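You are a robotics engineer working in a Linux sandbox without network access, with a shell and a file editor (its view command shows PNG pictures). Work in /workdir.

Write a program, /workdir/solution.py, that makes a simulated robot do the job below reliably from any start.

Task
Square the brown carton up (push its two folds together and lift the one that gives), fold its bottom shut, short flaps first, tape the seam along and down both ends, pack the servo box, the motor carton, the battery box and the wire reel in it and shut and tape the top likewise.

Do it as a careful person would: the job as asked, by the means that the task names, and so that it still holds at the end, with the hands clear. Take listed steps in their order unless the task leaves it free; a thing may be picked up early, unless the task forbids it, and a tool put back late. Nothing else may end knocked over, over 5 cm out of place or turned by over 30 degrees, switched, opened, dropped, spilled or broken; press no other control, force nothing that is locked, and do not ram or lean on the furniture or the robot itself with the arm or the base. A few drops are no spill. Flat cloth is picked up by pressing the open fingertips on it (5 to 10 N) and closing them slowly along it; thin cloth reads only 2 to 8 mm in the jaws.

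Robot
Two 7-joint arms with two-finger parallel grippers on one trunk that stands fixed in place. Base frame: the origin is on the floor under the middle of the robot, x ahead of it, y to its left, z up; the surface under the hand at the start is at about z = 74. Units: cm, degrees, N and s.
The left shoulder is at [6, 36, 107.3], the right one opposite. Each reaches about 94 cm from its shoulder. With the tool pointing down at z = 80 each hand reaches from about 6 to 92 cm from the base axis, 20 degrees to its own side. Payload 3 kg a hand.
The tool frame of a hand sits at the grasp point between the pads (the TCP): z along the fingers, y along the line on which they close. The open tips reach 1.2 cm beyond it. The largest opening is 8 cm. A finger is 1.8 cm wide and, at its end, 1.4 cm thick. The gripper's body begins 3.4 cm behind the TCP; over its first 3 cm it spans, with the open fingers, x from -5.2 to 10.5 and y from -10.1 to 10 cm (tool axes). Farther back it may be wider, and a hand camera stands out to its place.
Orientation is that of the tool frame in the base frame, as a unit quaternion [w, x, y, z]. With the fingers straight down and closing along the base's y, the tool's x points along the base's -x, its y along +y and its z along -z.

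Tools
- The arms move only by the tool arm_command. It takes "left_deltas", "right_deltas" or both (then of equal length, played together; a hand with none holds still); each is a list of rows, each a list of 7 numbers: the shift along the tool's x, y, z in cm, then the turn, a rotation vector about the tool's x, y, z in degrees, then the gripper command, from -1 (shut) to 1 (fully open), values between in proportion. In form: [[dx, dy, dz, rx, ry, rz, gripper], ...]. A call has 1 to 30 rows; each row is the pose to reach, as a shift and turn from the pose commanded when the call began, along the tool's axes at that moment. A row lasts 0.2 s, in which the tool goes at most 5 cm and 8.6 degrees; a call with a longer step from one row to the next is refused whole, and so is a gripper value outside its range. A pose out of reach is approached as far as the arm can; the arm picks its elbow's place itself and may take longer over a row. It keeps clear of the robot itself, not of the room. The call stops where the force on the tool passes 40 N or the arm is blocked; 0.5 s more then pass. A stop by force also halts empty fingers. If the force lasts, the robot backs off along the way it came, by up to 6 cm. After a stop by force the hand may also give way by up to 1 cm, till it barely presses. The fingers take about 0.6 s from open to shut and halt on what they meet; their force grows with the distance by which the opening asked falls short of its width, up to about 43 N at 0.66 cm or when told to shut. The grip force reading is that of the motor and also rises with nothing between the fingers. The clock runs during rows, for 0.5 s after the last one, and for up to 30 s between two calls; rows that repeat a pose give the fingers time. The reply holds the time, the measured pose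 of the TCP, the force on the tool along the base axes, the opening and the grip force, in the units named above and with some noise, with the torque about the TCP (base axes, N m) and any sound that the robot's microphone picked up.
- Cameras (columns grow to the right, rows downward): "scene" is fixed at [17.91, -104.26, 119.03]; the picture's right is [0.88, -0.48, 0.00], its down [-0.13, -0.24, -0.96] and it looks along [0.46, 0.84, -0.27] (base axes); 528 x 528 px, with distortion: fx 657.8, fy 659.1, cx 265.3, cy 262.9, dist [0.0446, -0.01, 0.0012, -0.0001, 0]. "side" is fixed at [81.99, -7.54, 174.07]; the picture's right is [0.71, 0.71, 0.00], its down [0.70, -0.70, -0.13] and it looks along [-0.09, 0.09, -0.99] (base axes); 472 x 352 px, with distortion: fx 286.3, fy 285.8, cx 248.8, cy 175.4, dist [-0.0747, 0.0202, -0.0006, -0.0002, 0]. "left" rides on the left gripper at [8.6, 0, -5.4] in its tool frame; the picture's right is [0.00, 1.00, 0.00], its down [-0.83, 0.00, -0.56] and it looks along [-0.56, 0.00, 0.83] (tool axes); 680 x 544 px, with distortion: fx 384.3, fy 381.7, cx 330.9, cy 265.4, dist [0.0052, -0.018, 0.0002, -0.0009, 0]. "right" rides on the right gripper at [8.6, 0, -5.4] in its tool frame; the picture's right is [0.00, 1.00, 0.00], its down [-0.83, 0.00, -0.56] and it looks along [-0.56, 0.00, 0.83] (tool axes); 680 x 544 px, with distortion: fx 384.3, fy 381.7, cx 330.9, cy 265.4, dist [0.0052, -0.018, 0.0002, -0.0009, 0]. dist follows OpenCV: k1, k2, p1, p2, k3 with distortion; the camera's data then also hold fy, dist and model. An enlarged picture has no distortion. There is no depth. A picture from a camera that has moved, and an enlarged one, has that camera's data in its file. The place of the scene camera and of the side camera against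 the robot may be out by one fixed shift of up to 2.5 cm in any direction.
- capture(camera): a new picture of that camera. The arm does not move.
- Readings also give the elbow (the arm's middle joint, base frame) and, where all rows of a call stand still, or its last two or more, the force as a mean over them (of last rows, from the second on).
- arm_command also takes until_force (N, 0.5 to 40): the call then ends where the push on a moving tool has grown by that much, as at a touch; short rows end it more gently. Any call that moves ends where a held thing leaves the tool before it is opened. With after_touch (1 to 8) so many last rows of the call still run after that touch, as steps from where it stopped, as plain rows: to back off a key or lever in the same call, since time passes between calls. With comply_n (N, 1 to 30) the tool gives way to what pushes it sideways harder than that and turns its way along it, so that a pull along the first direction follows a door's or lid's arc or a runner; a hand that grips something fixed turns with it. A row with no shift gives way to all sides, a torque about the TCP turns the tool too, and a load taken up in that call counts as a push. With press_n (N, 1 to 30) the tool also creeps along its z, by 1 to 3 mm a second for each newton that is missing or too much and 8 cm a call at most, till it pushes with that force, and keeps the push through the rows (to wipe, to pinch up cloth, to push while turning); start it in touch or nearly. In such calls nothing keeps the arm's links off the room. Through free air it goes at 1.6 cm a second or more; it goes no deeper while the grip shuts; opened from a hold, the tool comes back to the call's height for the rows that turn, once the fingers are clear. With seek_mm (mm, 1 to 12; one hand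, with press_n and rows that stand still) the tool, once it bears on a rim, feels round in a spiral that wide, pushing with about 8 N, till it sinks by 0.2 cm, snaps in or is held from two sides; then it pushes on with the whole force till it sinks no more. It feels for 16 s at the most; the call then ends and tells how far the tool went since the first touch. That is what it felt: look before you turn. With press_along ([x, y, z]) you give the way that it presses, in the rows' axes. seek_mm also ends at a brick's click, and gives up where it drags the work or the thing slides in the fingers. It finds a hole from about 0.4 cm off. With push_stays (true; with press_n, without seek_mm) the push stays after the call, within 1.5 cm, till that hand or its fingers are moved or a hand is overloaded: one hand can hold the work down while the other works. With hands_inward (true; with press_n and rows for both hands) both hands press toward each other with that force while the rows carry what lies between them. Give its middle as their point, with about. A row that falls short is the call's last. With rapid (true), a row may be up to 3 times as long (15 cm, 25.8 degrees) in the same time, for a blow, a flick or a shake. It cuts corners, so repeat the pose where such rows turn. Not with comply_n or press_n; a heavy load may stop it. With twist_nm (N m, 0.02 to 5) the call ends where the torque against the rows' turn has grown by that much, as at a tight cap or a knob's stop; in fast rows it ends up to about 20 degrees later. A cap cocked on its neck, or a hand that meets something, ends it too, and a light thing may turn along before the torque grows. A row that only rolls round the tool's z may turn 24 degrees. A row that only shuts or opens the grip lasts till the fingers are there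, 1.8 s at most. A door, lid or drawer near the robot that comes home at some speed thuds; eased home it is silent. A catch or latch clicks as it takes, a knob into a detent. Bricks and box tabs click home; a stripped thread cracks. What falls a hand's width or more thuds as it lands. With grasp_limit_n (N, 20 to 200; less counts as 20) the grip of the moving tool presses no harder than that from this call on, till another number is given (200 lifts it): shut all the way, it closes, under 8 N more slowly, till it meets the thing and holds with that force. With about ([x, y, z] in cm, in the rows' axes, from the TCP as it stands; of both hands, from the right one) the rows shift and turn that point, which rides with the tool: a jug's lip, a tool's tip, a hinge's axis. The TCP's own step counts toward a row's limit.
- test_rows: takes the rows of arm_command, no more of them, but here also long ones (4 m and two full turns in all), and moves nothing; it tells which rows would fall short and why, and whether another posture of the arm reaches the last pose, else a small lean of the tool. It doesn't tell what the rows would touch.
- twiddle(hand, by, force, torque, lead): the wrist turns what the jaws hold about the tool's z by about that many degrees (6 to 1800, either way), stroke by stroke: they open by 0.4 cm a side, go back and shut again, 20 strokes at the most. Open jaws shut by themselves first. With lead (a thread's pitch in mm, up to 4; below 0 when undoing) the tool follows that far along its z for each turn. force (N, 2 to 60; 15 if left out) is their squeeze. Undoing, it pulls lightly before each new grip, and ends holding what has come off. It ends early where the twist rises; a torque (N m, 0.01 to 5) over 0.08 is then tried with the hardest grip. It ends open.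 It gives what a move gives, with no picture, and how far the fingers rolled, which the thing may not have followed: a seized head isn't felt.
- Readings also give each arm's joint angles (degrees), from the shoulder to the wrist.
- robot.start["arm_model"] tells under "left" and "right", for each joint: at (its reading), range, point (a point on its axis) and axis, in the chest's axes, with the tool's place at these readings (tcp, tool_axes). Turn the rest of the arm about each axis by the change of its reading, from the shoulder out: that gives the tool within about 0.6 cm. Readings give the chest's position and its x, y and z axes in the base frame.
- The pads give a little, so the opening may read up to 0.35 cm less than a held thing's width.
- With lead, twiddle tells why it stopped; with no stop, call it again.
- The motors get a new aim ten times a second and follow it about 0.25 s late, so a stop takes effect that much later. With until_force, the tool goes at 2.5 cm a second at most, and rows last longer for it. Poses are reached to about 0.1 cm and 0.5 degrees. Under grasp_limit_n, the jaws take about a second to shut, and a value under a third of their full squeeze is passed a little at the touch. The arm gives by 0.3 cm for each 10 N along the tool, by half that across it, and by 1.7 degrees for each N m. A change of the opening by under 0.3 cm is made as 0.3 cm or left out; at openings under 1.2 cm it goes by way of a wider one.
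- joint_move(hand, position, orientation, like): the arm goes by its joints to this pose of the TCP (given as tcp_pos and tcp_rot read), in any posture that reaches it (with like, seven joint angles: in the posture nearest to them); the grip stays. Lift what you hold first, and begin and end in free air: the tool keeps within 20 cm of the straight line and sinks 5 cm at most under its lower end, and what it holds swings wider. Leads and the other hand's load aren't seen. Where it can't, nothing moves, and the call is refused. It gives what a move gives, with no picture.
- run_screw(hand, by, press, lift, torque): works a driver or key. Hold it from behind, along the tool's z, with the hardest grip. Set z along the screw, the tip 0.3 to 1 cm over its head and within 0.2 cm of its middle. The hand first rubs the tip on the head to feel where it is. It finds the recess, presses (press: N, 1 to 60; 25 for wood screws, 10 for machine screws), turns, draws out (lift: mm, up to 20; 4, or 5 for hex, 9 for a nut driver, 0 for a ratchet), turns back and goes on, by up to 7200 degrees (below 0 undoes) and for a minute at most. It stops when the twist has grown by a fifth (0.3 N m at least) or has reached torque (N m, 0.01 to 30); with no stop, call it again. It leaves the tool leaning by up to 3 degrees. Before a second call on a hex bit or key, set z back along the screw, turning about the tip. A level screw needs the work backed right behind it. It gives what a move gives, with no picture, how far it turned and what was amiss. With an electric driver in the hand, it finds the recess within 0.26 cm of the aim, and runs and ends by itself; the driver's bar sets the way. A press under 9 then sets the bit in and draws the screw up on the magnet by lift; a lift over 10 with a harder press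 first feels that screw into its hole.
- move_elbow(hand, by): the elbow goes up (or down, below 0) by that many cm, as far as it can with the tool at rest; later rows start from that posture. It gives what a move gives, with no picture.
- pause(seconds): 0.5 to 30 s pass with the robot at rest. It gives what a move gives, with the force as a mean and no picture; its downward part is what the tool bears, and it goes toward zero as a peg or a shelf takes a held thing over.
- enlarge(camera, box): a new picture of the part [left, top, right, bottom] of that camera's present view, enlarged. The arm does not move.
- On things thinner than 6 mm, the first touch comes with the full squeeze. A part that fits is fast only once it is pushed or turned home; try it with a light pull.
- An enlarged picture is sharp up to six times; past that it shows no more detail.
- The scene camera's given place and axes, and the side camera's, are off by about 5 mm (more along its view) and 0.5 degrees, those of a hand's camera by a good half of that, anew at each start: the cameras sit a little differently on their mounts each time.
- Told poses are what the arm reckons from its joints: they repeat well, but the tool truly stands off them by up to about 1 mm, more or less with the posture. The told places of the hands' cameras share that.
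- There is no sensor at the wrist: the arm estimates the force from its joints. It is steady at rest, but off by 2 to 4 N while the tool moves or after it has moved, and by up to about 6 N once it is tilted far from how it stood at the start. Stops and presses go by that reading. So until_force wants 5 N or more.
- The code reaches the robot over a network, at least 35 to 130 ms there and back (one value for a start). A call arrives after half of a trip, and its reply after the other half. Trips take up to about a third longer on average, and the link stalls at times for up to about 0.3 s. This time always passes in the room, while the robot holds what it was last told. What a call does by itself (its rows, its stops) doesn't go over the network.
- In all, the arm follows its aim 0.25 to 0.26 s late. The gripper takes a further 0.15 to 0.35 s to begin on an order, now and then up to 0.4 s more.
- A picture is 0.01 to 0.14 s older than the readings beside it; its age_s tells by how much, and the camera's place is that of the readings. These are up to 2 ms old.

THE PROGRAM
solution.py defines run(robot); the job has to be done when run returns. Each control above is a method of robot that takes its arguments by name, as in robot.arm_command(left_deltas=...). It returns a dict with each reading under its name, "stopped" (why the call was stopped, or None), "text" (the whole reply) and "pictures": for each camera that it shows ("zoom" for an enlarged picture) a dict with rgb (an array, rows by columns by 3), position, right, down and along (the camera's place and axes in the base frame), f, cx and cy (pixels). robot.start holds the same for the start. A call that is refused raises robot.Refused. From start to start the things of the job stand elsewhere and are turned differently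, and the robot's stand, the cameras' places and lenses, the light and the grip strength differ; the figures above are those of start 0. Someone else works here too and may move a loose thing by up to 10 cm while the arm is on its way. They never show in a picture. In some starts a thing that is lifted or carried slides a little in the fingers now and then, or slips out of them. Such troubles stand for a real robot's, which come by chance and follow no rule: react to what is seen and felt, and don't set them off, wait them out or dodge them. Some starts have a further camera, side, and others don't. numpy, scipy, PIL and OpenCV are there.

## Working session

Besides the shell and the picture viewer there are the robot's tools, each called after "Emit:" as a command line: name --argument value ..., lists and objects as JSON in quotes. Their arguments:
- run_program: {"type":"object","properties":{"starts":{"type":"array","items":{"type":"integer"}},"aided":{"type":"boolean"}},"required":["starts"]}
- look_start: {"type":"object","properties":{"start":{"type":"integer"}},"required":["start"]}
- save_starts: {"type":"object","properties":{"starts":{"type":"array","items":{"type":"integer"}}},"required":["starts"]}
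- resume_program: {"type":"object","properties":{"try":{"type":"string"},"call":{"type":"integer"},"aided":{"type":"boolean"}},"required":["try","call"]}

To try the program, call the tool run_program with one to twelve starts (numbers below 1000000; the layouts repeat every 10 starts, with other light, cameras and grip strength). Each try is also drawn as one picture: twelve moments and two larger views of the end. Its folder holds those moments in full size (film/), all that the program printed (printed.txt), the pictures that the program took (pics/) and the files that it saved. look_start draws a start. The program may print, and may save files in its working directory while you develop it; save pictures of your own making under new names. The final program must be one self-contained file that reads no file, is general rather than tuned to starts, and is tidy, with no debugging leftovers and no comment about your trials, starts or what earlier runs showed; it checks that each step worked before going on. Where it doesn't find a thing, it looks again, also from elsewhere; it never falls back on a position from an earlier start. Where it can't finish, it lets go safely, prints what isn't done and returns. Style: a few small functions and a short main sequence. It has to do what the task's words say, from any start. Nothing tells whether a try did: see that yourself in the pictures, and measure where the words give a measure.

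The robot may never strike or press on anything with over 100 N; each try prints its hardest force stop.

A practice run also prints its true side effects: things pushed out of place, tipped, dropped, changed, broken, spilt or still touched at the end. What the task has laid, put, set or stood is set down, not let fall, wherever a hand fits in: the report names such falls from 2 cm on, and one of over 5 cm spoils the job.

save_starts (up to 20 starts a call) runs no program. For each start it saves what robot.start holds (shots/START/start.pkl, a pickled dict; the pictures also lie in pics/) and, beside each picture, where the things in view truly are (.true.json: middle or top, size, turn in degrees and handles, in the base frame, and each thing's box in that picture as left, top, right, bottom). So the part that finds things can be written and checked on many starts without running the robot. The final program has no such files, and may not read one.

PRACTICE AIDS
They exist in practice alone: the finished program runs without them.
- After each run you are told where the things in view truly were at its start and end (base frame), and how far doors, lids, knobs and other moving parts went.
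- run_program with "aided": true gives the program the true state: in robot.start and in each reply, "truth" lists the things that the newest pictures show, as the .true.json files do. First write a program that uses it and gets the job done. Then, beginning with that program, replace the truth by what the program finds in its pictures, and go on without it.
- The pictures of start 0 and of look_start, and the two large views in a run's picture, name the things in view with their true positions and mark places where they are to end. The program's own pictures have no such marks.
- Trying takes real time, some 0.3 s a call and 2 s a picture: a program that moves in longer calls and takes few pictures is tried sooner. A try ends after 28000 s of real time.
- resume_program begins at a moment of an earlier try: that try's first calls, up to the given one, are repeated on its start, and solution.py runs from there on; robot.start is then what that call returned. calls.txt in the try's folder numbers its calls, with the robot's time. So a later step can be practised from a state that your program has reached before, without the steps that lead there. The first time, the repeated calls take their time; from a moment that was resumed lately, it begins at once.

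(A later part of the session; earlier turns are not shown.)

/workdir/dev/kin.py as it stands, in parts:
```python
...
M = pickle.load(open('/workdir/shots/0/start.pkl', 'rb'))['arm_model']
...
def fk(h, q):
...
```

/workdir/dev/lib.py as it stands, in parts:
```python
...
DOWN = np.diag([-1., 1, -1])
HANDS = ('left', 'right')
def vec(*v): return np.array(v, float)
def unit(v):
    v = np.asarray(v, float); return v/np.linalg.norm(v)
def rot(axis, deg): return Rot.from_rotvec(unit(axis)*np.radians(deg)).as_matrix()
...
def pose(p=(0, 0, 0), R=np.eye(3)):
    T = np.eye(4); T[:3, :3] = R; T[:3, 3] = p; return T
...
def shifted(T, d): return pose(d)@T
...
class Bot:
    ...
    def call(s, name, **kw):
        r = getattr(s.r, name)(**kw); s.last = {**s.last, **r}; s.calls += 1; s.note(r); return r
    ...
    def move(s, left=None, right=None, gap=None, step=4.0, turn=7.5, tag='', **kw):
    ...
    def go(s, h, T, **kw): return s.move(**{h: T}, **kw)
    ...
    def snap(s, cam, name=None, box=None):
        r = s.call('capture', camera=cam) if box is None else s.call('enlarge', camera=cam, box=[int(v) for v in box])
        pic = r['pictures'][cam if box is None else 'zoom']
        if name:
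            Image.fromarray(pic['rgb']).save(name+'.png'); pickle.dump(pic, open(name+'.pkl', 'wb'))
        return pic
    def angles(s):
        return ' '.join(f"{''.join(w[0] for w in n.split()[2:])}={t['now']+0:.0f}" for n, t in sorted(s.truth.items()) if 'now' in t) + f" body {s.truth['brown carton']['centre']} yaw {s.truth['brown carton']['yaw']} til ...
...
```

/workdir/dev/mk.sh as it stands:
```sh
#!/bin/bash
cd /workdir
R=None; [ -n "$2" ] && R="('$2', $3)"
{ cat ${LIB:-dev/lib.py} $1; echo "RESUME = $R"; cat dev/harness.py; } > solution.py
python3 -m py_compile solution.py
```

View /workdir/runs/014_start7/film.png

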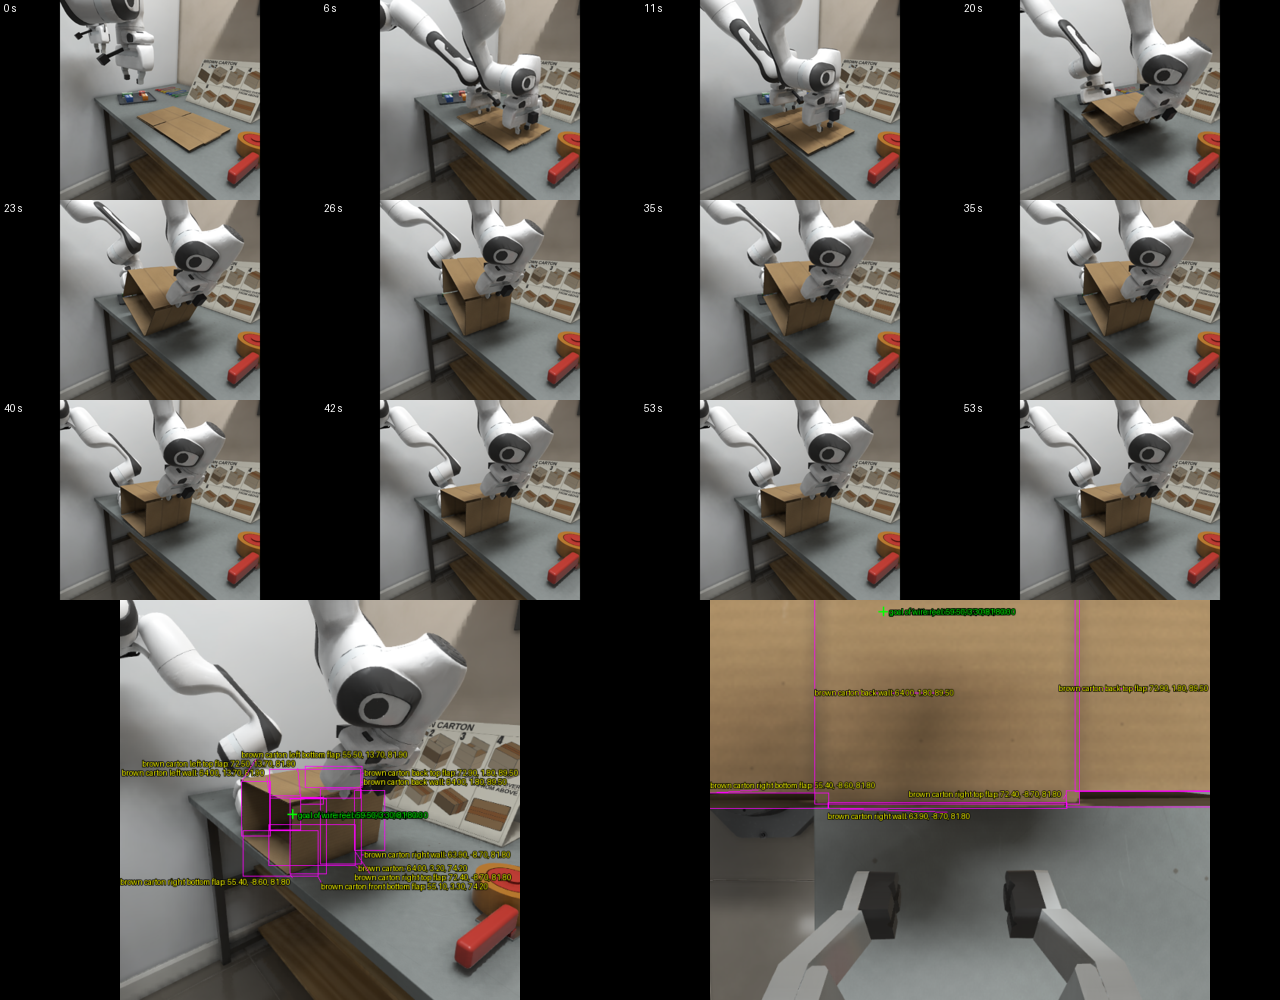

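```bash
cd /workdir && cat runs/014_start7/calls.txt | cut -c1-160 | head -40; python3 - <<'E'
import pickle
log=pickle.load(open('runs/014_start7/log.pkl','rb'))
for t in log[-1][2]['truth']: print(t)
print(log[-3][2]['text'])
E
```

```text
1 4.0 s arm_command
2 5.8 s arm_command
3 7.2 s arm_command
4 9.7 s arm_command
5 11.2 s arm_command
6 11.3 s capture
7 13.2 s arm_command
8 14.1 s arm_command
9 16.1 s arm_command
10 19.9 s arm_command
11 19.9 s capture
12 22.7 s arm_command
13 22.7 s capture
14 25.5 s arm_command
15 25.6 s capture
16 28.4 s arm_command
17 28.4 s capture
18 32.1 s pause
19 34.9 s arm_command
20 34.9 s capture
21 37.6 s arm_command
22 37.7 s capture
23 40.5 s arm_command
24 40.5 s capture
25 42.0 s arm_command
26 42.1 s capture
27 52.6 s pause
28 52.7 s capture
{'name': 'brown carton', 'centre': [64.0, 3.2, 74.2], 'size': [22.0, 10.1, 0.4], 'yaw': -90.0, 'tilt': 0, 'foot_top_z': [74.0, 74.3]}
{'name': 'servo box', 'centre': [66.9, 36.7, 76.1], 'size': [6.2, 4.4, 3.4], 'yaw': 76.0, 'tilt': 0, 'foot_top_z': [74.4, 77.8]}
{'name': 'brown carton inside', 'top': [59.5, 3.3, 81.8], 'size': [20.8, 13.8], 'yaw': -90.0}
{'name': 'motor carton', 'centre': [69.9, 45.0, 75.9], 'size': [7.2, 4.0, 3.0], 'yaw': 158.0, 'tilt': 0, 'foot_top_z': [74.4, 77.4]}
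{'name': 'battery box', 'centre': [77.1, 33.4, 76.0], 'size': [6.4, 3.6, 3.2], 'yaw': 67.0, 'tilt': 0, 'foot_top_z': [74.4, 77.6]}
{'name': 'wire reel', 'centre': [80.1, 41.9, 76.0], 'size': [5.0, 5.0, 3.2], 'yaw': 72.0, 'tilt': 0, 'foot_top_z': [74.4, 77.6]}
{'name': 'brown carton left wall', 'centre': [64.0, 13.7, 81.9], 'moves': 'turns', 'axis': [-1.0, 0.0, 0.0], 'pivot': [64.0, 12.8, 89.3], 'now': 84.5, 'shut_open': [90.0, 0.0]}
{'name': 'brown carton right wall', 'centre': [63.9, -8.7, 81.8], 'moves': 'turns', 'axis': [-1.0, 0.0, 0.0], 'pivot': [63.9, -7.8, 74.3], 'now': 84.5, 'shut_open': [90.0, 0.0]}
{'name': 'brown carton left top flap', 'centre': [72.5, 13.7, 81.9], 'handles': [[75.5, 13.7, 81.9]], 'moves': 'turns', 'axis': [0.0, 0.1, -1.0], 'pivot': [68.7, 13.7, 81.9], 'now': 0.0, 'shut_open': [90.0, 0.0]}
{'name': 'brown carton left bottom flap', 'centre': [55.5, 13.7, 81.9], 'handles': [[52.5, 13.5, 84.2]], 'moves': 'turns', 'axis': [0.0, -0.1, 1.0], 'pivot': [59.3, 13.7, 81.9], 'now': 0.0, 'shut_open': [90.0, 0.0]}
{'name': 'brown carton right top flap', 'centre': [72.4, -8.7, 81.8], 'handles': [[75.4, -8.7, 81.8]], 'moves': 'turns', 'axis': [0.0, -0.1, 1.0], 'pivot': [68.6, -8.7, 81.8], 'now': -0.0, 'shut_open': [90.0, 0.0]}
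{'name': 'brown carton right bottom flap', 'centre': [55.4, -8.6, 81.8], 'handles': [[52.5, -8.4, 79.4]], 'moves': 'turns', 'axis': [0.0, 0.1, -1.0], 'pivot': [59.3, -8.6, 81.8], 'now': 0.0, 'shut_open': [90.0, 0.0]}
{'name': 'brown carton back wall', 'centre': [64.0, 1.8, 89.5], 'moves': 'turns', 'axis': [-1.0, 0.0, 0.0], 'pivot': [63.9, -9.2, 89.3], 'now': 95.5, 'shut_open': [90.0, 0.0]}
{'name': 'brown carton front top flap', 'centre': [72.9, 3.2, 74.2], 'handles': [[75.8, 3.2, 74.2]], 'moves': 'turns', 'axis': [0.0, -1.0, 0.0], 'pivot': [69.0, 3.2, 74.2], 'now': 0.1, 'shut_open': [90.0, 0.0]}
{'name': 'brown carton front bottom flap', 'centre': [55.1, 3.3, 74.2], 'handles': [[52.1, 6.8, 74.2]], 'moves': 'turns', 'axis': [0.0, 1.0, 0.0], 'pivot': [58.9, 3.3, 74.2], 'now': 0.1, 'shut_open': [90.0, 0.0]}
{'name': 'brown carton back top flap', 'centre': [72.9, 1.8, 89.5], 'handles': [[75.8, 1.8, 89.5]], 'moves': 'turns', 'axis': [0.0, 1.0, 0.0], 'pivot': [69.0, 1.8, 89.5], 'now': 0.0, 'shut_open': [90.0, 0.0]}
taken
```

View /workdir/start0/pics/000_scene.png

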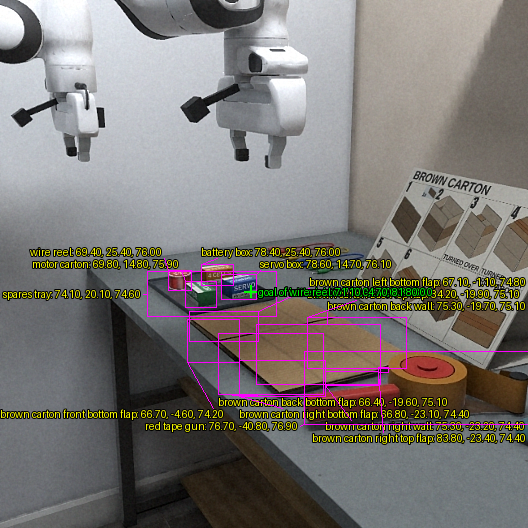

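```bash
cd /workdir && python3 - <<'E'
import pickle, sys, json
sys.path.insert(0,'dev')
from lib import *
import kin
log=pickle.load(open('runs/014_start7/log.pkl','rb'))
print(kin.M['left']['range'], kin.M['right']['range'])
for i,(n,k,r) in enumerate(log):
    if 'left_joint angles' in r or 'left_joint_angles' in r:
        key=[x for x in r if 'joint' in x]
        out=[]
        for h in HANDS:
            q=r[[x for x in key if x.startswith(h)][0]]
            T,pts,ax=kin.fk(h,q)
            out.append((q, (T[:3,3]-r[h+'_tcp_pos']).round(1)))
        print(i,out)
print(key)
for t in json.load(open('shots/7/pics/000_scene.true.json')) if True else []: 
    if 'gun' in str(t): print(t)
print(kin.M['right'])
E
```

```text
[[-164.0, 164.0], [-99.0, 99.0], [-164.0, 164.0], [6.0, 174.0], [-164.0, 164.0], [-33.0, 179.0], [-209.0, 119.0]] [[-164.0, 164.0], [-99.0, 99.0], [-164.0, 164.0], [6.0, 174.0], [-164.0, 164.0], [-33.0, 179.0], [-209.0, 119.0]]
0 [([-0.5, -16.2, 4.0, 137.5, 1.3, 58.7, 2.6], array([0, 0, -0.1])), ([29.8, -0.1, 4.6, 132.8, 0.0, 47.3, 34.3], array([0, 0.1, 0]))]
1 [([26.7, 48.1, 1.6, 78.5, -1.2, 53.2, 118.6], array([0, 0, 0])), ([19.1, 35.4, -12.4, 102.6, 10.1, 43.2, 91.3], array([0, 0, 0]))]
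2 [([30.1, 54.4, -5.3, 80.6, 6.4, 45.2, 112.7], array([0, 0, 0])), ([22.5, 46.0, -9.8, 97.3, 11.7, 37.5, 96.2], array([0.1, 0, 0]))]
3 [([29.9, 55.5, -5.1, 80.1, 6.6, 44.4, 112.5], array([0.1, 0, 0])), ([22.4, 47.1, -9.7, 96.8, 11.9, 37.1, 96.1], array([0, 0, 0]))]
4 [([37.0, 44.7, -11.1, 102.2, 14.0, 34.1, 107.6], array([0, 0, 0])), ([27.6, 39.6, -9.5, 111.6, 12.3, 29.6, 99.3], array([0, 0.1, 0]))]
5 [([37.8, 41.0, -12.2, 103.7, 13.2, 36.6, 108.1], array([0, 0, 0.1])), ([28.5, 35.9, -10.5, 113.0, 11.7, 32.0, 99.9], array([0, 0, 0]))]
7 [([19.5, 37.0, -1.8, 113.1, 26.4, 28.6, 85.3], array([0.1, 0, 0])), ([1.1, 37.0, 7.8, 116.0, 33.4, 28.5, 67.6], array([0, 0.1, 0]))]
8 [([18.9, 40.4, -0.9, 111.9, 27.3, 26.5, 84.1], array([0, 0, 0])), ([0.9, 38.7, 8.1, 115.3, 33.8, 27.5, 66.9], array([0, 0, 0]))]
9 [([20.4, 40.9, -1.4, 110.9, 26.7, 26.8, 85.9], array([0, 0, 0])), ([2.5, 38.7, 7.5, 114.8, 33.0, 27.7, 68.8], array([0.1, -0.1, 0]))]
10 [([10.2, 37.9, 7.6, 112.9, 35.7, 27.9, 74.7], array([0, 0.1, -0.1])), ([-1.8, 29.0, 12.3, 117.2, 39.8, 36.6, 65.8], array([0, 0, 0]))]
12 [([0.0, 30.0, 17.2, 114.1, 50.1, 37.9, 63.7], array([0, 0, 0.1])), ([-2.3, 26.0, 16.1, 116.4, 44.9, 40.1, 66.3], array([-0.1, 0, -0.1]))]
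14 [([-10.5, 33.4, 24.7, 112.7, 66.8, 48.6, 46.9], array([0, 0.1, 0])), ([2.4, 25.9, 17.4, 114.1, 44.0, 38.4, 72.8], array([0, 0.1, 0]))]
16 [([-17.7, 38.7, 28.0, 110.6, 74.7, 60.3, 37.8], array([0, 0, 0])), ([5.7, 28.2, 17.4, 111.2, 42.6, 36.4, 76.7], array([0, -0.1, 0]))]
18 [([-17.7, 38.7, 28.0, 110.6, 74.6, 60.3, 37.8], array([0, 0, 0])), ([5.7, 28.2, 17.4, 111.2, 42.6, 36.4, 76.8], array([0, -0.1, 0]))]
19 [([-5.6, 31.4, 21.4, 113.5, 59.6, 42.8, 54.1], array([0, -0.1, 0])), ([0.2, 25.5, 16.4, 115.4, 44.8, 39.6, 69.4], array([0, 0, 0]))]
21 [([-14.7, 45.3, 23.7, 108.6, 68.1, 51.9, 36.4], array([0, 0, 0])), ([4.0, 27.2, 17.4, 113.1, 44.3, 37.2, 73.5], array([0, 0, 0]))]
23 [([-11.1, 48.3, 20.9, 106.9, 65.5, 46.3, 37.2], array([0, 0, 0])), ([2.2, 26.4, 17.0, 114.3, 44.8, 38.2, 71.3], array([0, 0, 0]))]
25 [([-11.0, 47.6, 19.8, 107.3, 64.3, 45.8, 37.8], array([0.1, 0, 0])), ([0.7, 24.4, 16.2, 115.4, 44.5, 40.3, 70.4], array([0, 0.1, 0]))]
27 [([-11.0, 47.6, 19.8, 107.3, 64.3, 45.9, 37.7], array([0.1, 0, 0.1])), ([0.7, 24.4, 16.2, 115.4, 44.5, 40.3, 70.4], array([0, 0.1, 0]))]
['left_joint angles', 'right_joint angles']
{'at': [9.35, 6.91, 4.66, 108.29, -0.62, 64.85, 14.26], 'range': [[-164.0, 164.0], [-99.0, 99.0], [-164.0, 164.0], [6.0, 174.0], [-164.0, 164.0], [-33.0, 179.0], [-209.0, 119.0]], 'point': [[6.0, -36.0, 0.0], [6.0, -36.0, 0.0], [9.75, -35.38, 31.37], [17.69, -33.39, 30.38], [54.8, -24.07, 21.51], [54.8, -24.07, 21.51], [63.33, -21.91, 10.81]], 'axis': [[0.0, 0.0, 1.0], [-0.1625, 0.9867, 0.0], [0.1186, 0.0195, 0.9927], [-0.2415, 0.9703, 0.0098], [0.8772, 0.2226, -0.4254], [-0.246, 0.9693, -0.0001], [-0.0004, -0.0002, -1.0]], 'slides': [False, False, False, False, False, False, False], 'tcp': [63.32, -21.91, 0.81], 'tool_axes': [[-1.0, 0.0002, 0.0004], [0.0002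, 1.0, -0.0002], [-0.0004, -0.0002, -1.0]]}
```

```bash
cd /workdir
cat > dev/e.py <<'E'
def carton_frame(b):
    t = b.truth['brown carton']
    return pose([*t['centre'][:2], 74], rot(Z, t['yaw']+90))
def down(yaw): return rot(Z, yaw)@DOWN
RL, RR = down(90), down(-90)
E = (0.9, 0, 1.2)
def tipat(C, p, R, tip=(0, 0, 1.2)): return C@pose(vec(*p)-R@vec(*tip), R)
def state(b, n=None): b.snap('scene', n); print('   ', b.angles(), b.last['left_elbow'], b.last['left_joint angles'], b.last['right_joint angles'])
def sweep(b, ps, **kw): return b.move([p[0] for p in ps], [p[1] for p in ps], **kw)
def square(b, top=132):
    C = carton_frame(b)
    Rl, Rr = rot(X, -12)@RL, rot(X, 20)@RR
    b.quiet = True
    t = lambda p, R: tipat(C, p, R, E)
    b.move(t((0, 3, 10), RL), t((0, -20, 10), RR), gap=4)
    b.move(t((0, 3, 2), RL), t((0, -20, 2), RR), gap=4)
    b.move(t((0, 3, .6), RL), t((0, -20, .8), RR), step=.4)
    b.move(t((-7, 6, .6), RL), t((-7, -17, .8), RR), step=.8)
    b.move(t((-7, 6, 4), RL), t((-7, -17, 4), RR)); state(b); C = carton_frame(b)
    b.move(t((0, 12, 3), Rl), t((0, -27, 2), Rr), gap=4)
    b.move(t((0, 12, .45), Rl), t((0, -27, .8), Rr), step=2)
    b.quiet = False
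    def hands(th, d, rho=None, lift=None):
        rho = np.interp(th, [30, 90, 145], [0, 30, 42]) if rho is None else rho; al = th-rho
        H2 = vec(0, -11, .35+(np.interp(th, [8, 30], [.05, .8]) if lift is None else lift))
        H1 = H2+22*rot(X, rho)@Y; H3 = H2-15*rot(X, -al)@Y; dia = unit(H1-H3)
        return (t(H1-d*dia, rot(X, -max(np.interp(al, [10, 45, 60, 103], [12, 25, 38, 75]), 12))@RL),
                t(H3+d*dia, rot(X, np.interp(th, [10, 60], [20, 35]))@RR))
    sq = lambda a: np.interp(a, [10, 30, 90], [.9, .55, .35])
    sweep(b, [hands(2, .9)], step=.3)
    for a0, a1 in [(2, 40), (40, top)]:
        sweep(b, [hands(a, sq(a)) for a in np.linspace(a0, a1, 11)[1:]], step=1); state(b)
    b.call('pause', seconds=15)
    sweep(b, [hands(a, sq(a)) for a in np.linspace(top, 105, 6)[1:]]+[hands(105, .3, rho=r, lift=.2) for r in np.linspace(33, 15, 6)], step=1); state(b)
    sweep(b, [hands(a, .3, rho=r, lift=.2) for a, r in zip(np.linspace(105, 88, 6), np.linspace(15, 3, 6))], step=.6); state(b)
    b.move(shifted(b.aim['left'], (0, 2.5, 1)), shifted(b.aim['right'], (0, -2, 1.5)), step=.6); state(b)
def turn_up(b, K):
    """lying tube -> standing at K"""
    b.move(pose(b.aim['left'][:3, 3]*(1, 1, 0)+(0, 2, 100), RL), pose((55, -30, 105), down(-45)))
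    state(b)
    t = b.truth['brown carton back wall']['centre']
    B0 = pose(vec(t[0], t[1], t[2]), rot(Y, -90))@pose((-7.5, 0, 0))     # body frame, z toward the pinched end
    grip = pose((7.5, 0, 10.4), down(-90))
    G0 = B0@grip
    b.move(left=[pose((58, 15, 105), down(0)), pose((50, 10, 105), down(-90)), shifted(G0, (-6, 0, 0))], gap=4)
    state(b)
    b.go('left', G0, step=2); b.grip('left', 0); state(b, 'pinch')
    B1 = K@pose((0, 0, 12.6))
    way = [pose(B0[:3, 3]*(1-u)+B1[:3, 3]*u+(0, 0, 7*np.sin(np.pi*min(u*.85+.1, 1))), rot(Z, PSI*u)@rot(Y, -90*(1-u)))@grip for u in np.linspace(0, 1, 9)]
    b.move(left=[shifted(G0, (0, 0, 2))]+way[:5], step=2, turn=5); state(b, 'mid')
    b.move(left=way[5:]+[shifted(B1@grip, (0, 0, 3))], step=2, turn=5); state(b, 'hang')
    b.move(left=B1@grip, step=.5); state(b, 'down')
    b.grip('left', 4); b.move(left=shifted(b.aim['left'], (0, 0, 7))); state(b, 'stood')
PSI = 45
def run(robot):
    b = Bot(robot)
    square(b)
    K = pose((64, -2, 74), rot(Z, PSI))
    turn_up(b, K)
E
dev/mk.sh dev/e.py
```

```text
(no output)
```

Emit:
run_program --starts '[7]' --aided true

```text
start 7: the program ran to its end; ended at 73 s after 37 calls; force stops 0; side effects: none; picture: runs/015_start7/film.png
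truly, at the start (base frame, cm): brown carton middle [71.0, 0.5, 74.2], turned -90.0 degrees; servo box middle [66.9, 36.7, 76.1], turned 76.0 degrees; brown carton inside top [66.5, 0.5, 81.8], turned -90.0 degrees; motor carton middle [69.9, 45.0, 75.9], turned 158.0 degrees; battery box middle [77.1, 33.4, 76.0], turned 67.0 degrees; wire reel middle [80.1, 41.9, 76.0], turned 72.0 degrees; brown carton back bottom flap middle [62.1, -14.5, 75.1], turned to 0.0 degrees (shut 90.0, open 0.0); brown carton front bottom flap middle [62.1, 0.5, 74.2], turned to 0.0 degrees (shut 90.0, open 0.0); brown carton left bottom flap middle [62.5, 4.0, 74.8], turned to 0.0 degrees (shut 90.0, open 0.0); brown carton right bottom flap middle [62.5, -18.0, 74.4], turned to -0.0 degrees (shut 90.0, open 0.0); brown carton back wall middle [71.0, -14.5, 75.1], turned to 178.0 degrees (shut 90.0, open 0.0); brown carton left wall middle [71.0, 4.0, 74.8], turned to 2.0 degrees (shut 90.0, open 0.0); brown carton right wall middle [71.0, -18.1, 74.4], turned to 2.0 degrees (shut 90.0, open 0.0); spares tray middle [73.5, 39.2, 74.6], turned 72.0 degrees; brown carton back top flap middle [79.9, -14.5, 75.1], turned to 0.0 degrees (shut 90.0, open 0.0); brown carton front top flap middle [79.9, 0.5, 74.2], turned to 0.0 degrees (shut 90.0, open 0.0)
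truly, at the end (base frame, cm): brown carton middle [58.0, -7.0, 86.6], turned -45.0 degrees; servo box middle [66.9, 36.7, 76.1], turned 76.0 degrees; brown carton inside top [63.4, -1.6, 91.1], turned -45.0 degrees; motor carton middle [69.9, 45.0, 75.9], turned 158.0 degrees; battery box middle [77.1, 33.4, 76.0], turned 67.0 degrees; wire reel middle [80.1, 41.9, 76.0], turned 72.0 degrees; brown carton back bottom flap middle [69.3, 3.4, 95.5], turned to 0.0 degrees (shut 90.0, open 0.0); brown carton right bottom flap middle [71.6, -9.7, 95.1], turned to -0.0 degrees (shut 90.0, open 0.0); brown carton left bottom flap middle [55.7, 6.1, 95.1], turned to 0.0 degrees (shut 90.0, open 0.0); brown carton back wall middle [69.3, 3.4, 86.6], turned to 92.6 degrees (shut 90.0, open 0.0); brown carton front bottom flap middle [58.0, -7.0, 95.5], turned to 0.1 degrees (shut 90.0, open 0.0); brown carton right wall middle [71.6, -9.7, 86.6], turned to 87.4 degrees (shut 90.0, open 0.0); brown carton left wall middle [55.7, 6.1, 86.6], turned to 87.4 degrees (shut 90.0, open 0.0); brown carton back top flap middle [69.3, 3.4, 77.8], turned to 0.0 degrees (shut 90.0, open 0.0); brown carton right top flap middle [71.6, -9.7, 78.2], turned to -0.0 degrees (shut 90.0, open 0.0); brown carton left top flap middle [55.7, 6.1, 78.2], turned to 0.0 degrees (shut 90.0, open 0.0)
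truly, parts that move: brown carton back bottom flap turns from 90 (shut) to 0 (open) degrees: 0 at the start, -2 to 0.3 on the way, 0 at the end; brown carton front bottom flap turns from 90 (shut) to 0 (open) degrees: 0 at the start, 0 to 0.1 on the way, 0.1 at the end; brown carton left bottom flap turns from 90 (shut) to 0 (open) degrees: 0 at the start, 0 to 0 on the way, 0 at the end; brown carton right bottom flap turns from 90 (shut) to 0 (open) degrees: -0 at the start, -0 to -0 on the way, -0 at the end; brown carton back wall turns from 90 (shut) to 0 (open) degrees: 178 at the start, 45 to 178 on the way, 92.6 at the end; brown carton left wall turns from 90 (shut) to 0 (open) degrees: 2 at the start, 2 to 135 on the way, 87.4 at the end; brown carton right wall turns from 90 (shut) to 0 (open) degrees: 2 at the start, 2 to 135 on the way, 87.4 at the end; brown carton back top flap turns from 90 (shut) to 0 (open) degrees: 0 at the start, 0 to 0 on the way, 0 at the end
 g4.0 off 0.4,1 R[64.2 -10.1 89.9] F[2 3 6] g4.0
    bbf=0 btf=0 bw=88 fbf=0 ftf=0 lbf=0 ltf=0 lw=92 rbf=0 rtf=0 rw=92 body [64.1, 3.1, 75.2] yaw -90.0 tilt 5 [34.9, 40.2, 122.02] [-15.1, 49.7, 24.9, 106.8, 63.7, 45.6, 37.3] [2.2, 26.8, 17.9, 113.8, 44.2, 37.6, 72.5]
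#19  L[64.2 18.1 76.7] F[-2 1 -2] g4.0 R[64.2 -12 91.3] F[1 3 0] g4.0
    bbf=0 btf=0 bw=92 fbf=0 ftf=0 lbf=0 ltf=0 lw=88 rbf=0 rtf=0 rw=88 body [64.0, 3.1, 74.2] yaw -90.0 tilt 0 [34.38, 41.3, 122.6] [-17.3, 48.5, 24.0, 107.7, 62.6, 48.4, 37.0] [0.7, 24.4, 17.2, 114.9, 43.8, 39.9, 72.0]
#21  L[64.2 20.2 100.1] F[-1 0 0] g4.0 R[55 -30 105.1] F[2 2 1] g4.0
    bbf=0 btf=0 bw=92 fbf=0 ftf=0 lbf=0 ltf=0 lw=88 rbf=0 rtf=0 rw=88 body [64.0, 3.1, 74.2] yaw -90.0 tilt 0 [20.79, 32.09, 136.09] [14.2, 13.3, 1.1, 111.8, -0.4, 54.6, 105.8] [-2.0, -8.0, 8.7, 130.9, 1.6, 56.8, 50.7]
#23  L[48.9 6.2 97.2] F[-1 0 1] g4.0
#24  L[47.6 2.5 89.5] F[0 2 -1] g4.0
    bbf=0 btf=0 bw=92 fbf=0 ftf=0 lbf=0 ltf=0 lw=88 rbf=0 rtf=0 rw=88 body [64.0, 3.1, 74.2] yaw -90.0 tilt 0 [24.08, 24.7, 132.01] [18.7, 28.1, 35.8, 143.5, -131.3, 93.7, 70.0] [-2.0, -7.9, 8.7, 130.9, 1.6, 56.8, 50.7]
#26  L[53.6 2.5 89.5] F[-1 2 0] g4.0
#27  L[53.6 2.5 89.5] F[-1 2 0] g0.3
    bbf=0 btf=0 bw=92 fbf=0 ftf=0 lbf=0 ltf=0 lw=88 rbf=0 rtf=0 rw=88 body [64.0, 3.1, 74.2] yaw -90.0 tilt 0 [25.9, 25.49, 130.89] [16.9, 30.6, 31.4, 136.9, -137.4, 88.8, 67.7] [-2.0, -7.9, 8.7, 130.9, 1.6, 56.8, 50.7]
#29  L[62.1 -0.5 104] F[-2 1 0] g0.3
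    bbf=0 btf=0 bw=92 fbf=0 ftf=0 lbf=0 ltf=0 lw=88 rbf=0 rtf=0 rw=88 body [58.6, -1.3, 85.7] yaw -67.0 tilt 45 [22.41, 29.49, 134.71] [4.1, 20.3, 40.5, 108.6, -70.4, 56.5, 16.0] [-2.0, -7.9, 8.7, 130.9, 1.6, 56.8, 50.7]
#31  L[69.3 3.4 100] F[0 -1 0] g0.3
    bbf=-2 btf=0 bw=92 fbf=0 ftf=0 lbf=0 ltf=0 lw=88 rbf=0 rtf=0 rw=88 body [58.2, -6.9, 88.9] yaw -45.0 tilt 88 [32.0, 32.91, 126.82] [-6.4, 42.4, 47.1, 80.7, -31.6, 70.4, -1.3] [-2.0, -7.9, 8.7, 130.9, 1.6, 56.8, 50.7]
#33  L[69.3 3.4 97.1] F[0 0 2] g0.3
    bbf=0 btf=0 bw=93 fbf=0 ftf=0 lbf=0 ltf=0 lw=87 rbf=0 rtf=0 rw=87 body [58.0, -7.0, 86.6] yaw -45.0 tilt 90 [32.48, 32.91, 126.08] [-6.1, 43.9, 45.8, 82.3, -32.5, 67.3, -0.9] [-2.0, -7.9, 8.7, 130.9, 1.6, 56.8, 50.7]
#35  L[69.3 3.3 97] F[-1 -2 2] g4.0
#36  L[69.3 3.3 104.1] F[-2 0 0] g4.0
    bbf=0 btf=0 bw=93 fbf=0 ftf=0 lbf=0 ltf=0 lw=87 rbf=0 rtf=0 rw=87 body [58.0, -7.0, 86.6] yaw -45.0 tilt 90 [31.42, 32.71, 127.59] [-6.6, 40.9, 48.8, 77.2, -30.5, 75.1, -2.3] [-2.0, -7.9, 8.7, 130.9, 1.6, 56.8, 50.7]
```

```bash
cd /workdir && python3 - <<'E'
s=open('dev/e.py').read()
s=s.replace("PSI = 45\n", '''PSI = 45
def flap_point(o, half, zh, a, r, off):
    a = np.radians(a)
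    return o*(half-r*np.sin(a)+off*np.cos(a))+Z*(zh+r*np.cos(a)+off*np.sin(a))
def shorts(b, K, zc):
    def hands(a, r, g=8, lean=8, up=0):
        out = []
        for sg, yaw in ((1, -180), (-1, 0)):
            R = rot(X, -sg*lean)@down(yaw)
            ty = -sg*np.sign(R[1, 1])
            out.append(tipat(K, flap_point(sg*Y, 11.18, zc+4.65, a, r, .95)+up*Z, R, (0, ty*(g/2+.7), .5)))
        return out
    b.move(left=pose((62, 12, 108), down(-90)), right=pose((66, -20, 108), down(0)))
    sweep(b, [hands(-15, 5.5, 4, 0, up=6), hands(-15, 5.5, 4, 0)], gap=4); state(b, 'sh0')
    sweep(b, [hands(a, 5.5, 4, 0) for a in np.linspace(-15, 30, 6)], step=1); state(b)
    sweep(b, [hands(30, 5.5, 8, 0)], gap=8); state(b)
    for a0, a1 in [(30, 60), (60, 90), (90, 110), (110, 125), (125, 135)]:
        sweep(b, [hands(a, np.interp(a, [40, 110], [5.5, 4.2]), 8, np.interp(a, [30, 70], [0, 8])) for a in np.linspace(a0, a1, 5)[1:]], step=1); state(b, f'sh{a1}')
    b.call('pause', seconds=5)
    sweep(b, [hands(a, 4.2) for a in np.linspace(135, 30, 8)[1:]], step=1.5); state(b, 'shr')
    sweep(b, [hands(30, 4.2, up=9)]); state(b)
''').replace("    turn_up(b, K)\n", "    turn_up(b, K)\n    shorts(b, shifted(K, (-.35, .2, 0)), 12.6)\n")
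open('dev/e.py','w').write(s)
E
dev/mk.sh dev/e.py 015_start7 37
```

```text
(no output)
```

Emit:
resume_program --try "015_start7" --call 37 --aided true

```text
start 7: the program ran to its end; ended at 99 s after 22 calls; force stops 0; side effects: none; picture: runs/016_start7/film.png
truly, at the start (base frame, cm): brown carton middle [71.0, 0.5, 74.2], turned -90.0 degrees; servo box middle [66.9, 36.7, 76.1], turned 76.0 degrees; brown carton inside top [66.5, 0.5, 81.8], turned -90.0 degrees; motor carton middle [69.9, 45.0, 75.9], turned 158.0 degrees; battery box middle [77.1, 33.4, 76.0], turned 67.0 degrees; wire reel middle [80.1, 41.9, 76.0], turned 72.0 degrees; brown carton back bottom flap middle [62.1, -14.5, 75.1], turned to 0.0 degrees (shut 90.0, open 0.0); brown carton front bottom flap middle [62.1, 0.5, 74.2], turned to 0.0 degrees (shut 90.0, open 0.0); brown carton left bottom flap middle [62.5, 4.0, 74.8], turned to 0.0 degrees (shut 90.0, open 0.0); brown carton right bottom flap middle [62.5, -18.0, 74.4], turned to -0.0 degrees (shut 90.0, open 0.0); brown carton back wall middle [71.0, -14.5, 75.1], turned to 178.0 degrees (shut 90.0, open 0.0); brown carton left wall middle [71.0, 4.0, 74.8], turned to 2.0 degrees (shut 90.0, open 0.0); brown carton right wall middle [71.0, -18.1, 74.4], turned to 2.0 degrees (shut 90.0, open 0.0); spares tray middle [73.5, 39.2, 74.6], turned 72.0 degrees; brown carton back top flap middle [79.9, -14.5, 75.1], turned to 0.0 degrees (shut 90.0, open 0.0); brown carton front top flap middle [79.9, 0.5, 74.2], turned to 0.0 degrees (shut 90.0, open 0.0)
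truly, at the end (base frame, cm): brown carton middle [58.5, -7.5, 86.6], turned -45.0 degrees; servo box middle [66.9, 36.7, 76.1], turned 76.0 degrees; brown carton inside top [63.9, -2.1, 91.1], turned -45.0 degrees; motor carton middle [69.9, 45.0, 75.9], turned 158.0 degrees; battery box middle [77.1, 33.4, 76.0], turned 67.0 degrees; wire reel middle [80.1, 41.9, 76.0], turned 72.0 degrees; brown carton right bottom flap middle [69.3, -7.3, 92.1], turned to 77.7 degrees (shut 90.0, open 0.0); brown carton left bottom flap middle [58.7, 3.1, 91.8], turned to 82.7 degrees (shut 90.0, open 0.0); brown carton right wall middle [71.9, -10.0, 86.6], turned to 89.4 degrees (shut 90.0, open 0.0); brown carton left wall middle [56.1, 5.8, 86.6], turned to 89.4 degrees (shut 90.0, open 0.0); brown carton back bottom flap middle [69.4, 3.3, 95.5], turned to 0.0 degrees (shut 90.0, open 0.0); brown carton front bottom flap middle [58.5, -7.5, 95.5], turned to 0.0 degrees (shut 90.0, open 0.0); brown carton back wall middle [69.4, 3.3, 86.6], turned to 90.6 degrees (shut 90.0, open 0.0); brown carton right top flap middle [71.9, -10.0, 78.2], turned to -0.0 degrees (shut 90.0, open 0.0); brown carton left top flap middle [56.1, 5.8, 78.2], turned to 0.0 degrees (shut 90.0, open 0.0); brown carton back top flap middle [69.4, 3.3, 77.8], turned to 0.7 degrees (shut 90.0, open 0.0)
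truly, parts that move: brown carton back bottom flap turns from 90 (shut) to 0 (open) degrees: 0 at the start, -2 to 0.3 on the way, 0 at the end; brown carton front bottom flap turns from 90 (shut) to 0 (open) degrees: 0 at the start, 0 to 0.1 on the way, 0 at the end; brown carton left bottom flap turns from 90 (shut) to 0 (open) degrees: 0 at the start, 0 to 139.3 on the way, 82.7 at the end; brown carton right bottom flap turns from 90 (shut) to 0 (open) degrees: -0 at the start, -0 to 131.3 on the way, 77.7 at the end; brown carton back wall turns from 90 (shut) to 0 (open) degrees: 178 at the start, 45 to 178 on the way, 90.6 at the end; brown carton left wall turns from 90 (shut) to 0 (open) degrees: 2 at the start, 2 to 135 on the way, 89.4 at the end; brown carton right wall turns from 90 (shut) to 0 (open) degrees: 2 at the start, 2 to 135 on the way, 89.4 at the end; brown carton back top flap turns from 90 (shut) to 0 (open) degrees: 0 at the start, 0 to 0.8 on the way, 0.7 at the end
.89, 133.41] [-34.9, 29.7, 70.7, 118.4, -34.1, 56.6, -81.1] [5.3, 35.6, 20.3, 84.7, -13.5, 61.9, -16.4]
#43  L[53.8 8.2 97] F[-4 2 1] g7.9 R[73.7 -11.9 97] F[4 -4 1] g7.9
    bbf=0 btf=0 bw=90 fbf=0 ftf=0 lbf=30 ltf=0 lw=90 rbf=33 rtf=0 rw=90 body [58.3, -7.4, 86.9] yaw -45.0 tilt 90 [23.61, 40.5, 134.39] [-40.3, 27.0, 74.4, 122.6, -32.5, 54.5, -82.2] [4.6, 37.3, 19.9, 81.7, -13.6, 63.2, -18.2]
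#45  L[55.2 6.7 94.7] F[-5 3 2] g7.9 R[72.2 -10.4 94.8] F[3 -4 3] g7.9
    bbf=0 btf=1 bw=90 fbf=0 ftf=0 lbf=59 ltf=0 lw=90 rbf=62 rtf=0 rw=90 body [58.5, -7.5, 86.6] yaw -45.0 tilt 90 [25.2, 40.48, 133.4] [-36.4, 29.5, 69.2, 123.8, -37.8, 45.0, -78.9] [3.2, 39.0, 22.0, 82.6, -9.3, 63.0, -19.7]
#47  L[55.7 6.1 92.3] F[-1 0 6] g8.0 R[71.7 -9.8 92.3] F[2 0 6] g8.0 off 0.3,0
    bbf=0 btf=1 bw=90 fbf=0 ftf=0 lbf=87 ltf=0 lw=90 rbf=87 rtf=0 rw=90 body [58.5, -7.5, 86.6] yaw -45.0 tilt 90 [26.51, 40.19, 132.39] [-32.4, 31.5, 64.2, 124.1, -42.0, 40.1, -76.1] [2.9, 41.1, 22.5, 83.1, -8.0, 61.7, -20.4]
#49  L[55.6 6.3 90.8] F[2 -1 5] g8.0 off 0.3,1 R[71.8 -9.9 90.8] F[-1 1 5] g8.0
    bbf=0 btf=1 bw=91 fbf=0 ftf=0 lbf=111 ltf=0 lw=89 rbf=107 rtf=0 rw=89 body [58.5, -7.5, 86.6] yaw -45.0 tilt 90 [27.08, 40.11, 131.9] [-30.8, 32.5, 61.9, 124.5, -43.9, 38.6, -75.0] [3.1, 42.3, 22.1, 83.4, -8.3, 60.1, -20.3]
#51  L[55.3 6.5 89.7] F[0 0 5] g8.0 off 0.3,1 R[72.1 -10.2 89.8] F[-1 0 5] g8.0
    bbf=0 btf=1 bw=91 fbf=0 ftf=0 lbf=129 ltf=0 lw=89 rbf=122 rtf=0 rw=89 body [58.5, -7.5, 86.6] yaw -45.0 tilt 90 [27.39, 40.09, 131.6] [-30.0, 33.0, 60.4, 125.2, -45.2, 37.3, -74.3] [3.1, 43.3, 21.8, 83.2, -8.6, 59.2, -20.6]
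#53  L[55.1 6.7 89] F[2 0 4] g8.0 R[72.3 -10.3 89] F[0 1 4] g8.0
    bbf=0 btf=1 bw=91 fbf=0 ftf=0 lbf=139 ltf=0 lw=89 rbf=131 rtf=0 rw=89 body [58.5, -7.5, 86.6] yaw -45.0 tilt 90 [27.59, 40.1, 131.49] [-29.6, 33.1, 59.5, 125.8, -46.0, 36.4, -73.6] [3.1, 44.1, 21.5, 82.8, -8.8, 58.8, -20.7]
#56  L[53.4 8.5 95.2] F[1 -1 -1] g7.9 R[74 -12.1 95.2] F[0 0 1] g7.9
    bbf=0 btf=1 bw=91 fbf=0 ftf=0 lbf=83 ltf=0 lw=89 rbf=78 rtf=0 rw=89 body [58.5, -7.5, 86.6] yaw -45.0 tilt 90 [22.59, 41.49, 134.9] [-45.4, 25.8, 75.9, 130.2, -36.4, 40.8, -80.0] [2.1, 41.7, 21.7, 77.0, -7.8, 67.0, -22.5]
#58  L[53.3 8.6 104.2] F[0 -2 -1] g7.9 R[74 -12.1 104.2] F[1 0 0] g7.9
    bbf=0 btf=1 bw=91 fbf=0 ftf=0 lbf=83 ltf=0 lw=89 rbf=78 rtf=0 rw=89 body [58.5, -7.5, 86.6] yaw -45.0 tilt 90 [18.89, 42.7, 136.6] [-62.0, 23.8, 96.1, 126.1, -28.8, 51.9, -84.7] [2.5, 38.0, 22.3, 69.8, -6.5, 77.6, -22.4]
```

View /workdir/runs/016_start7/film.png

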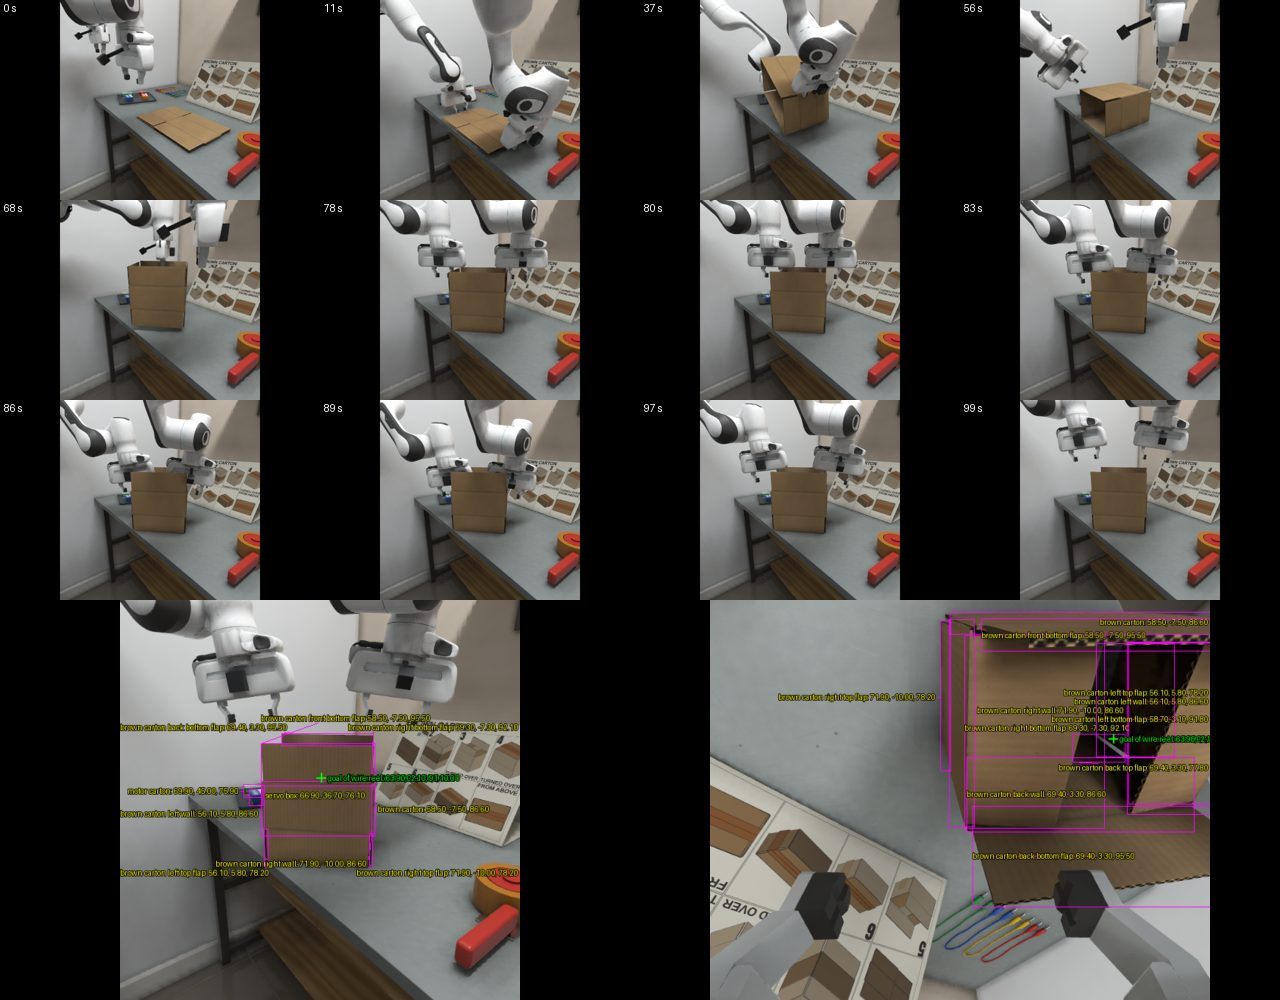

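```bash
cd /workdir && head -8 runs/016_start7/printed.txt; cat runs/016_start7/calls.txt | tail -24 | tr '\n' ';'
```

```text
    bbf=0 btf=0 bw=93 fbf=0 ftf=0 lbf=0 ltf=0 lw=87 rbf=0 rtf=0 rw=87 body [58.0, -7.0, 86.6] yaw -45.0 tilt 90 [31.42, 32.71, 127.59] [-6.6, 40.9, 48.8, 77.2, -30.5, 75.1, -2.3] [-2.0, -7.9, 8.7, 130.9, 1.6, 56.8, 50.7]
#38  L[62 12 108] F[1 -1 -1] g4.0 R[66.1 -20 108] F[0 1 2] g4.0
#39  L[52.2 9.7 96.8] F[0 -2 1] g4.0 R[75.2 -13.2 96.8] F[1 0 2] g4.0
    bbf=0 btf=0 bw=93 fbf=0 ftf=0 lbf=0 ltf=0 lw=87 rbf=0 rtf=0 rw=87 body [58.0, -7.0, 86.6] yaw -45.0 tilt 90 [21.91, 41.31, 135.3] [-47.3, 25.0, 79.7, 127.2, -31.4, 52.6, -83.2] [3.9, 39.5, 19.6, 78.2, -13.6, 64.5, -19.8]
#41  L[55.1 6.8 96.9] F[-5 4 0] g3.9 R[72.2 -10.5 97] F[5 -3 0] g3.9
    bbf=0 btf=0 bw=91 fbf=0 ftf=0 lbf=29 ltf=0 lw=89 rbf=32 rtf=0 rw=89 body [58.3, -7.3, 86.8] yaw -45.0 tilt 90 [25.32, 39.89, 133.41] [-34.9, 29.7, 70.7, 118.4, -34.1, 56.6, -81.1] [5.3, 35.6, 20.3, 84.7, -13.5, 61.9, -16.4]
#43  L[53.8 8.2 97] F[-4 2 1] g7.9 R[73.7 -11.9 97] F[4 -4 1] g7.9
    bbf=0 btf=0 bw=90 fbf=0 ftf=0 lbf=30 ltf=0 lw=90 rbf=33 rtf=0 rw=90 body [58.3, -7.4, 86.9] yaw -45.0 tilt 90 [23.61, 40.5, 134.39] [-40.3, 27.0, 74.4, 122.6, -32.5, 54.5, -82.2] [4.6, 37.3, 19.9, 81.7, -13.6, 63.2, -18.2]
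36 72.7 s arm_command;37 72.7 s capture;38 75.8 s arm_command;39 78.1 s arm_command;40 78.1 s capture;41 80.1 s arm_command;42 80.2 s capture;43 81.4 s arm_command;44 81.5 s capture;45 82.8 s arm_command;46 82.9 s capture;47 84.4 s arm_command;48 84.5 s capture;49 86.1 s arm_command;50 86.1 s capture;51 87.7 s arm_command;52 87.7 s capture;53 89.3 s arm_command;54 89.3 s capture;55 95.1 s pause;56 97.2 s arm_command;57 97.2 s capture;58 98.8 s arm_command;59 98.8 s capture;
```

```bash
cd /workdir && python3 - <<'E'
s=open('dev/e.py').read()
s=s.replace('''    b.call('pause', seconds=5)
    sweep(b, [hands(a, 4.2) for a in np.linspace(135, 30, 8)[1:]], step=1.5); state(b, 'shr')
    sweep(b, [hands(30, 4.2, up=9)]); state(b)
''','''    sweep(b, [hands(140, 3.9), hands(148, 3.6)], step=1); state(b)
    b.call('pause', seconds=5)
    sweep(b, [hands(a, 3.6) for a in np.linspace(148, 70, 5)[1:]]+[hands(70, 3.6, up=10)], step=1.5); state(b, 'shr')
def longs(b, K, zc):
    def hands(a, r, up=0, out=0):
        lean = np.interp(a, [0, 70], [8, 27])
        return [tipat(K, flap_point(sg*X, 7.67, zc+5.1, a, r, 1.2)+up*Z+out*sg*X, rot(Y, sg*lean)@down(yaw), (0, 0, .3)) for sg, yaw in ((1, -180), (-1, 0))]
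    up = hands(-12, 6, up=5)
    sweep(b, [[shifted(up[0], K[:3, :3]@(0, 13, 0)), shifted(up[1], K[:3, :3]@(0, -13, 0))], up, hands(-12, 6)], gap=5); state(b, 'lo0')
    for a0, a1 in [(-12, 15), (15, 30), (30, 60), (60, 85), (85, 92), (92, 97)]:
        sweep(b, [hands(a, np.interp(a, [30, 80], [6, 4.6])) for a in np.linspace(a0, a1, 5)[1:]], step=1); state(b, f'lo{a1}')
    b.call('pause', seconds=8)
    sweep(b, [hands(a, 4.6) for a in np.linspace(90, 10, 6)[1:]]+[hands(10, 4.6, up=8, out=3)], step=1.5); state(b, 'lor')
''').replace("    shorts(b, shifted(K, (-.35, .2, 0)), 12.6)\n", "    shorts(b, shifted(K, (-.35, .2, 0)), 12.6)\n    longs(b, K, 12.6)\n")
open('dev/e.py','w').write(s)
E
dev/mk.sh dev/e.py 016_start7 54
```

```text
(no output)
```

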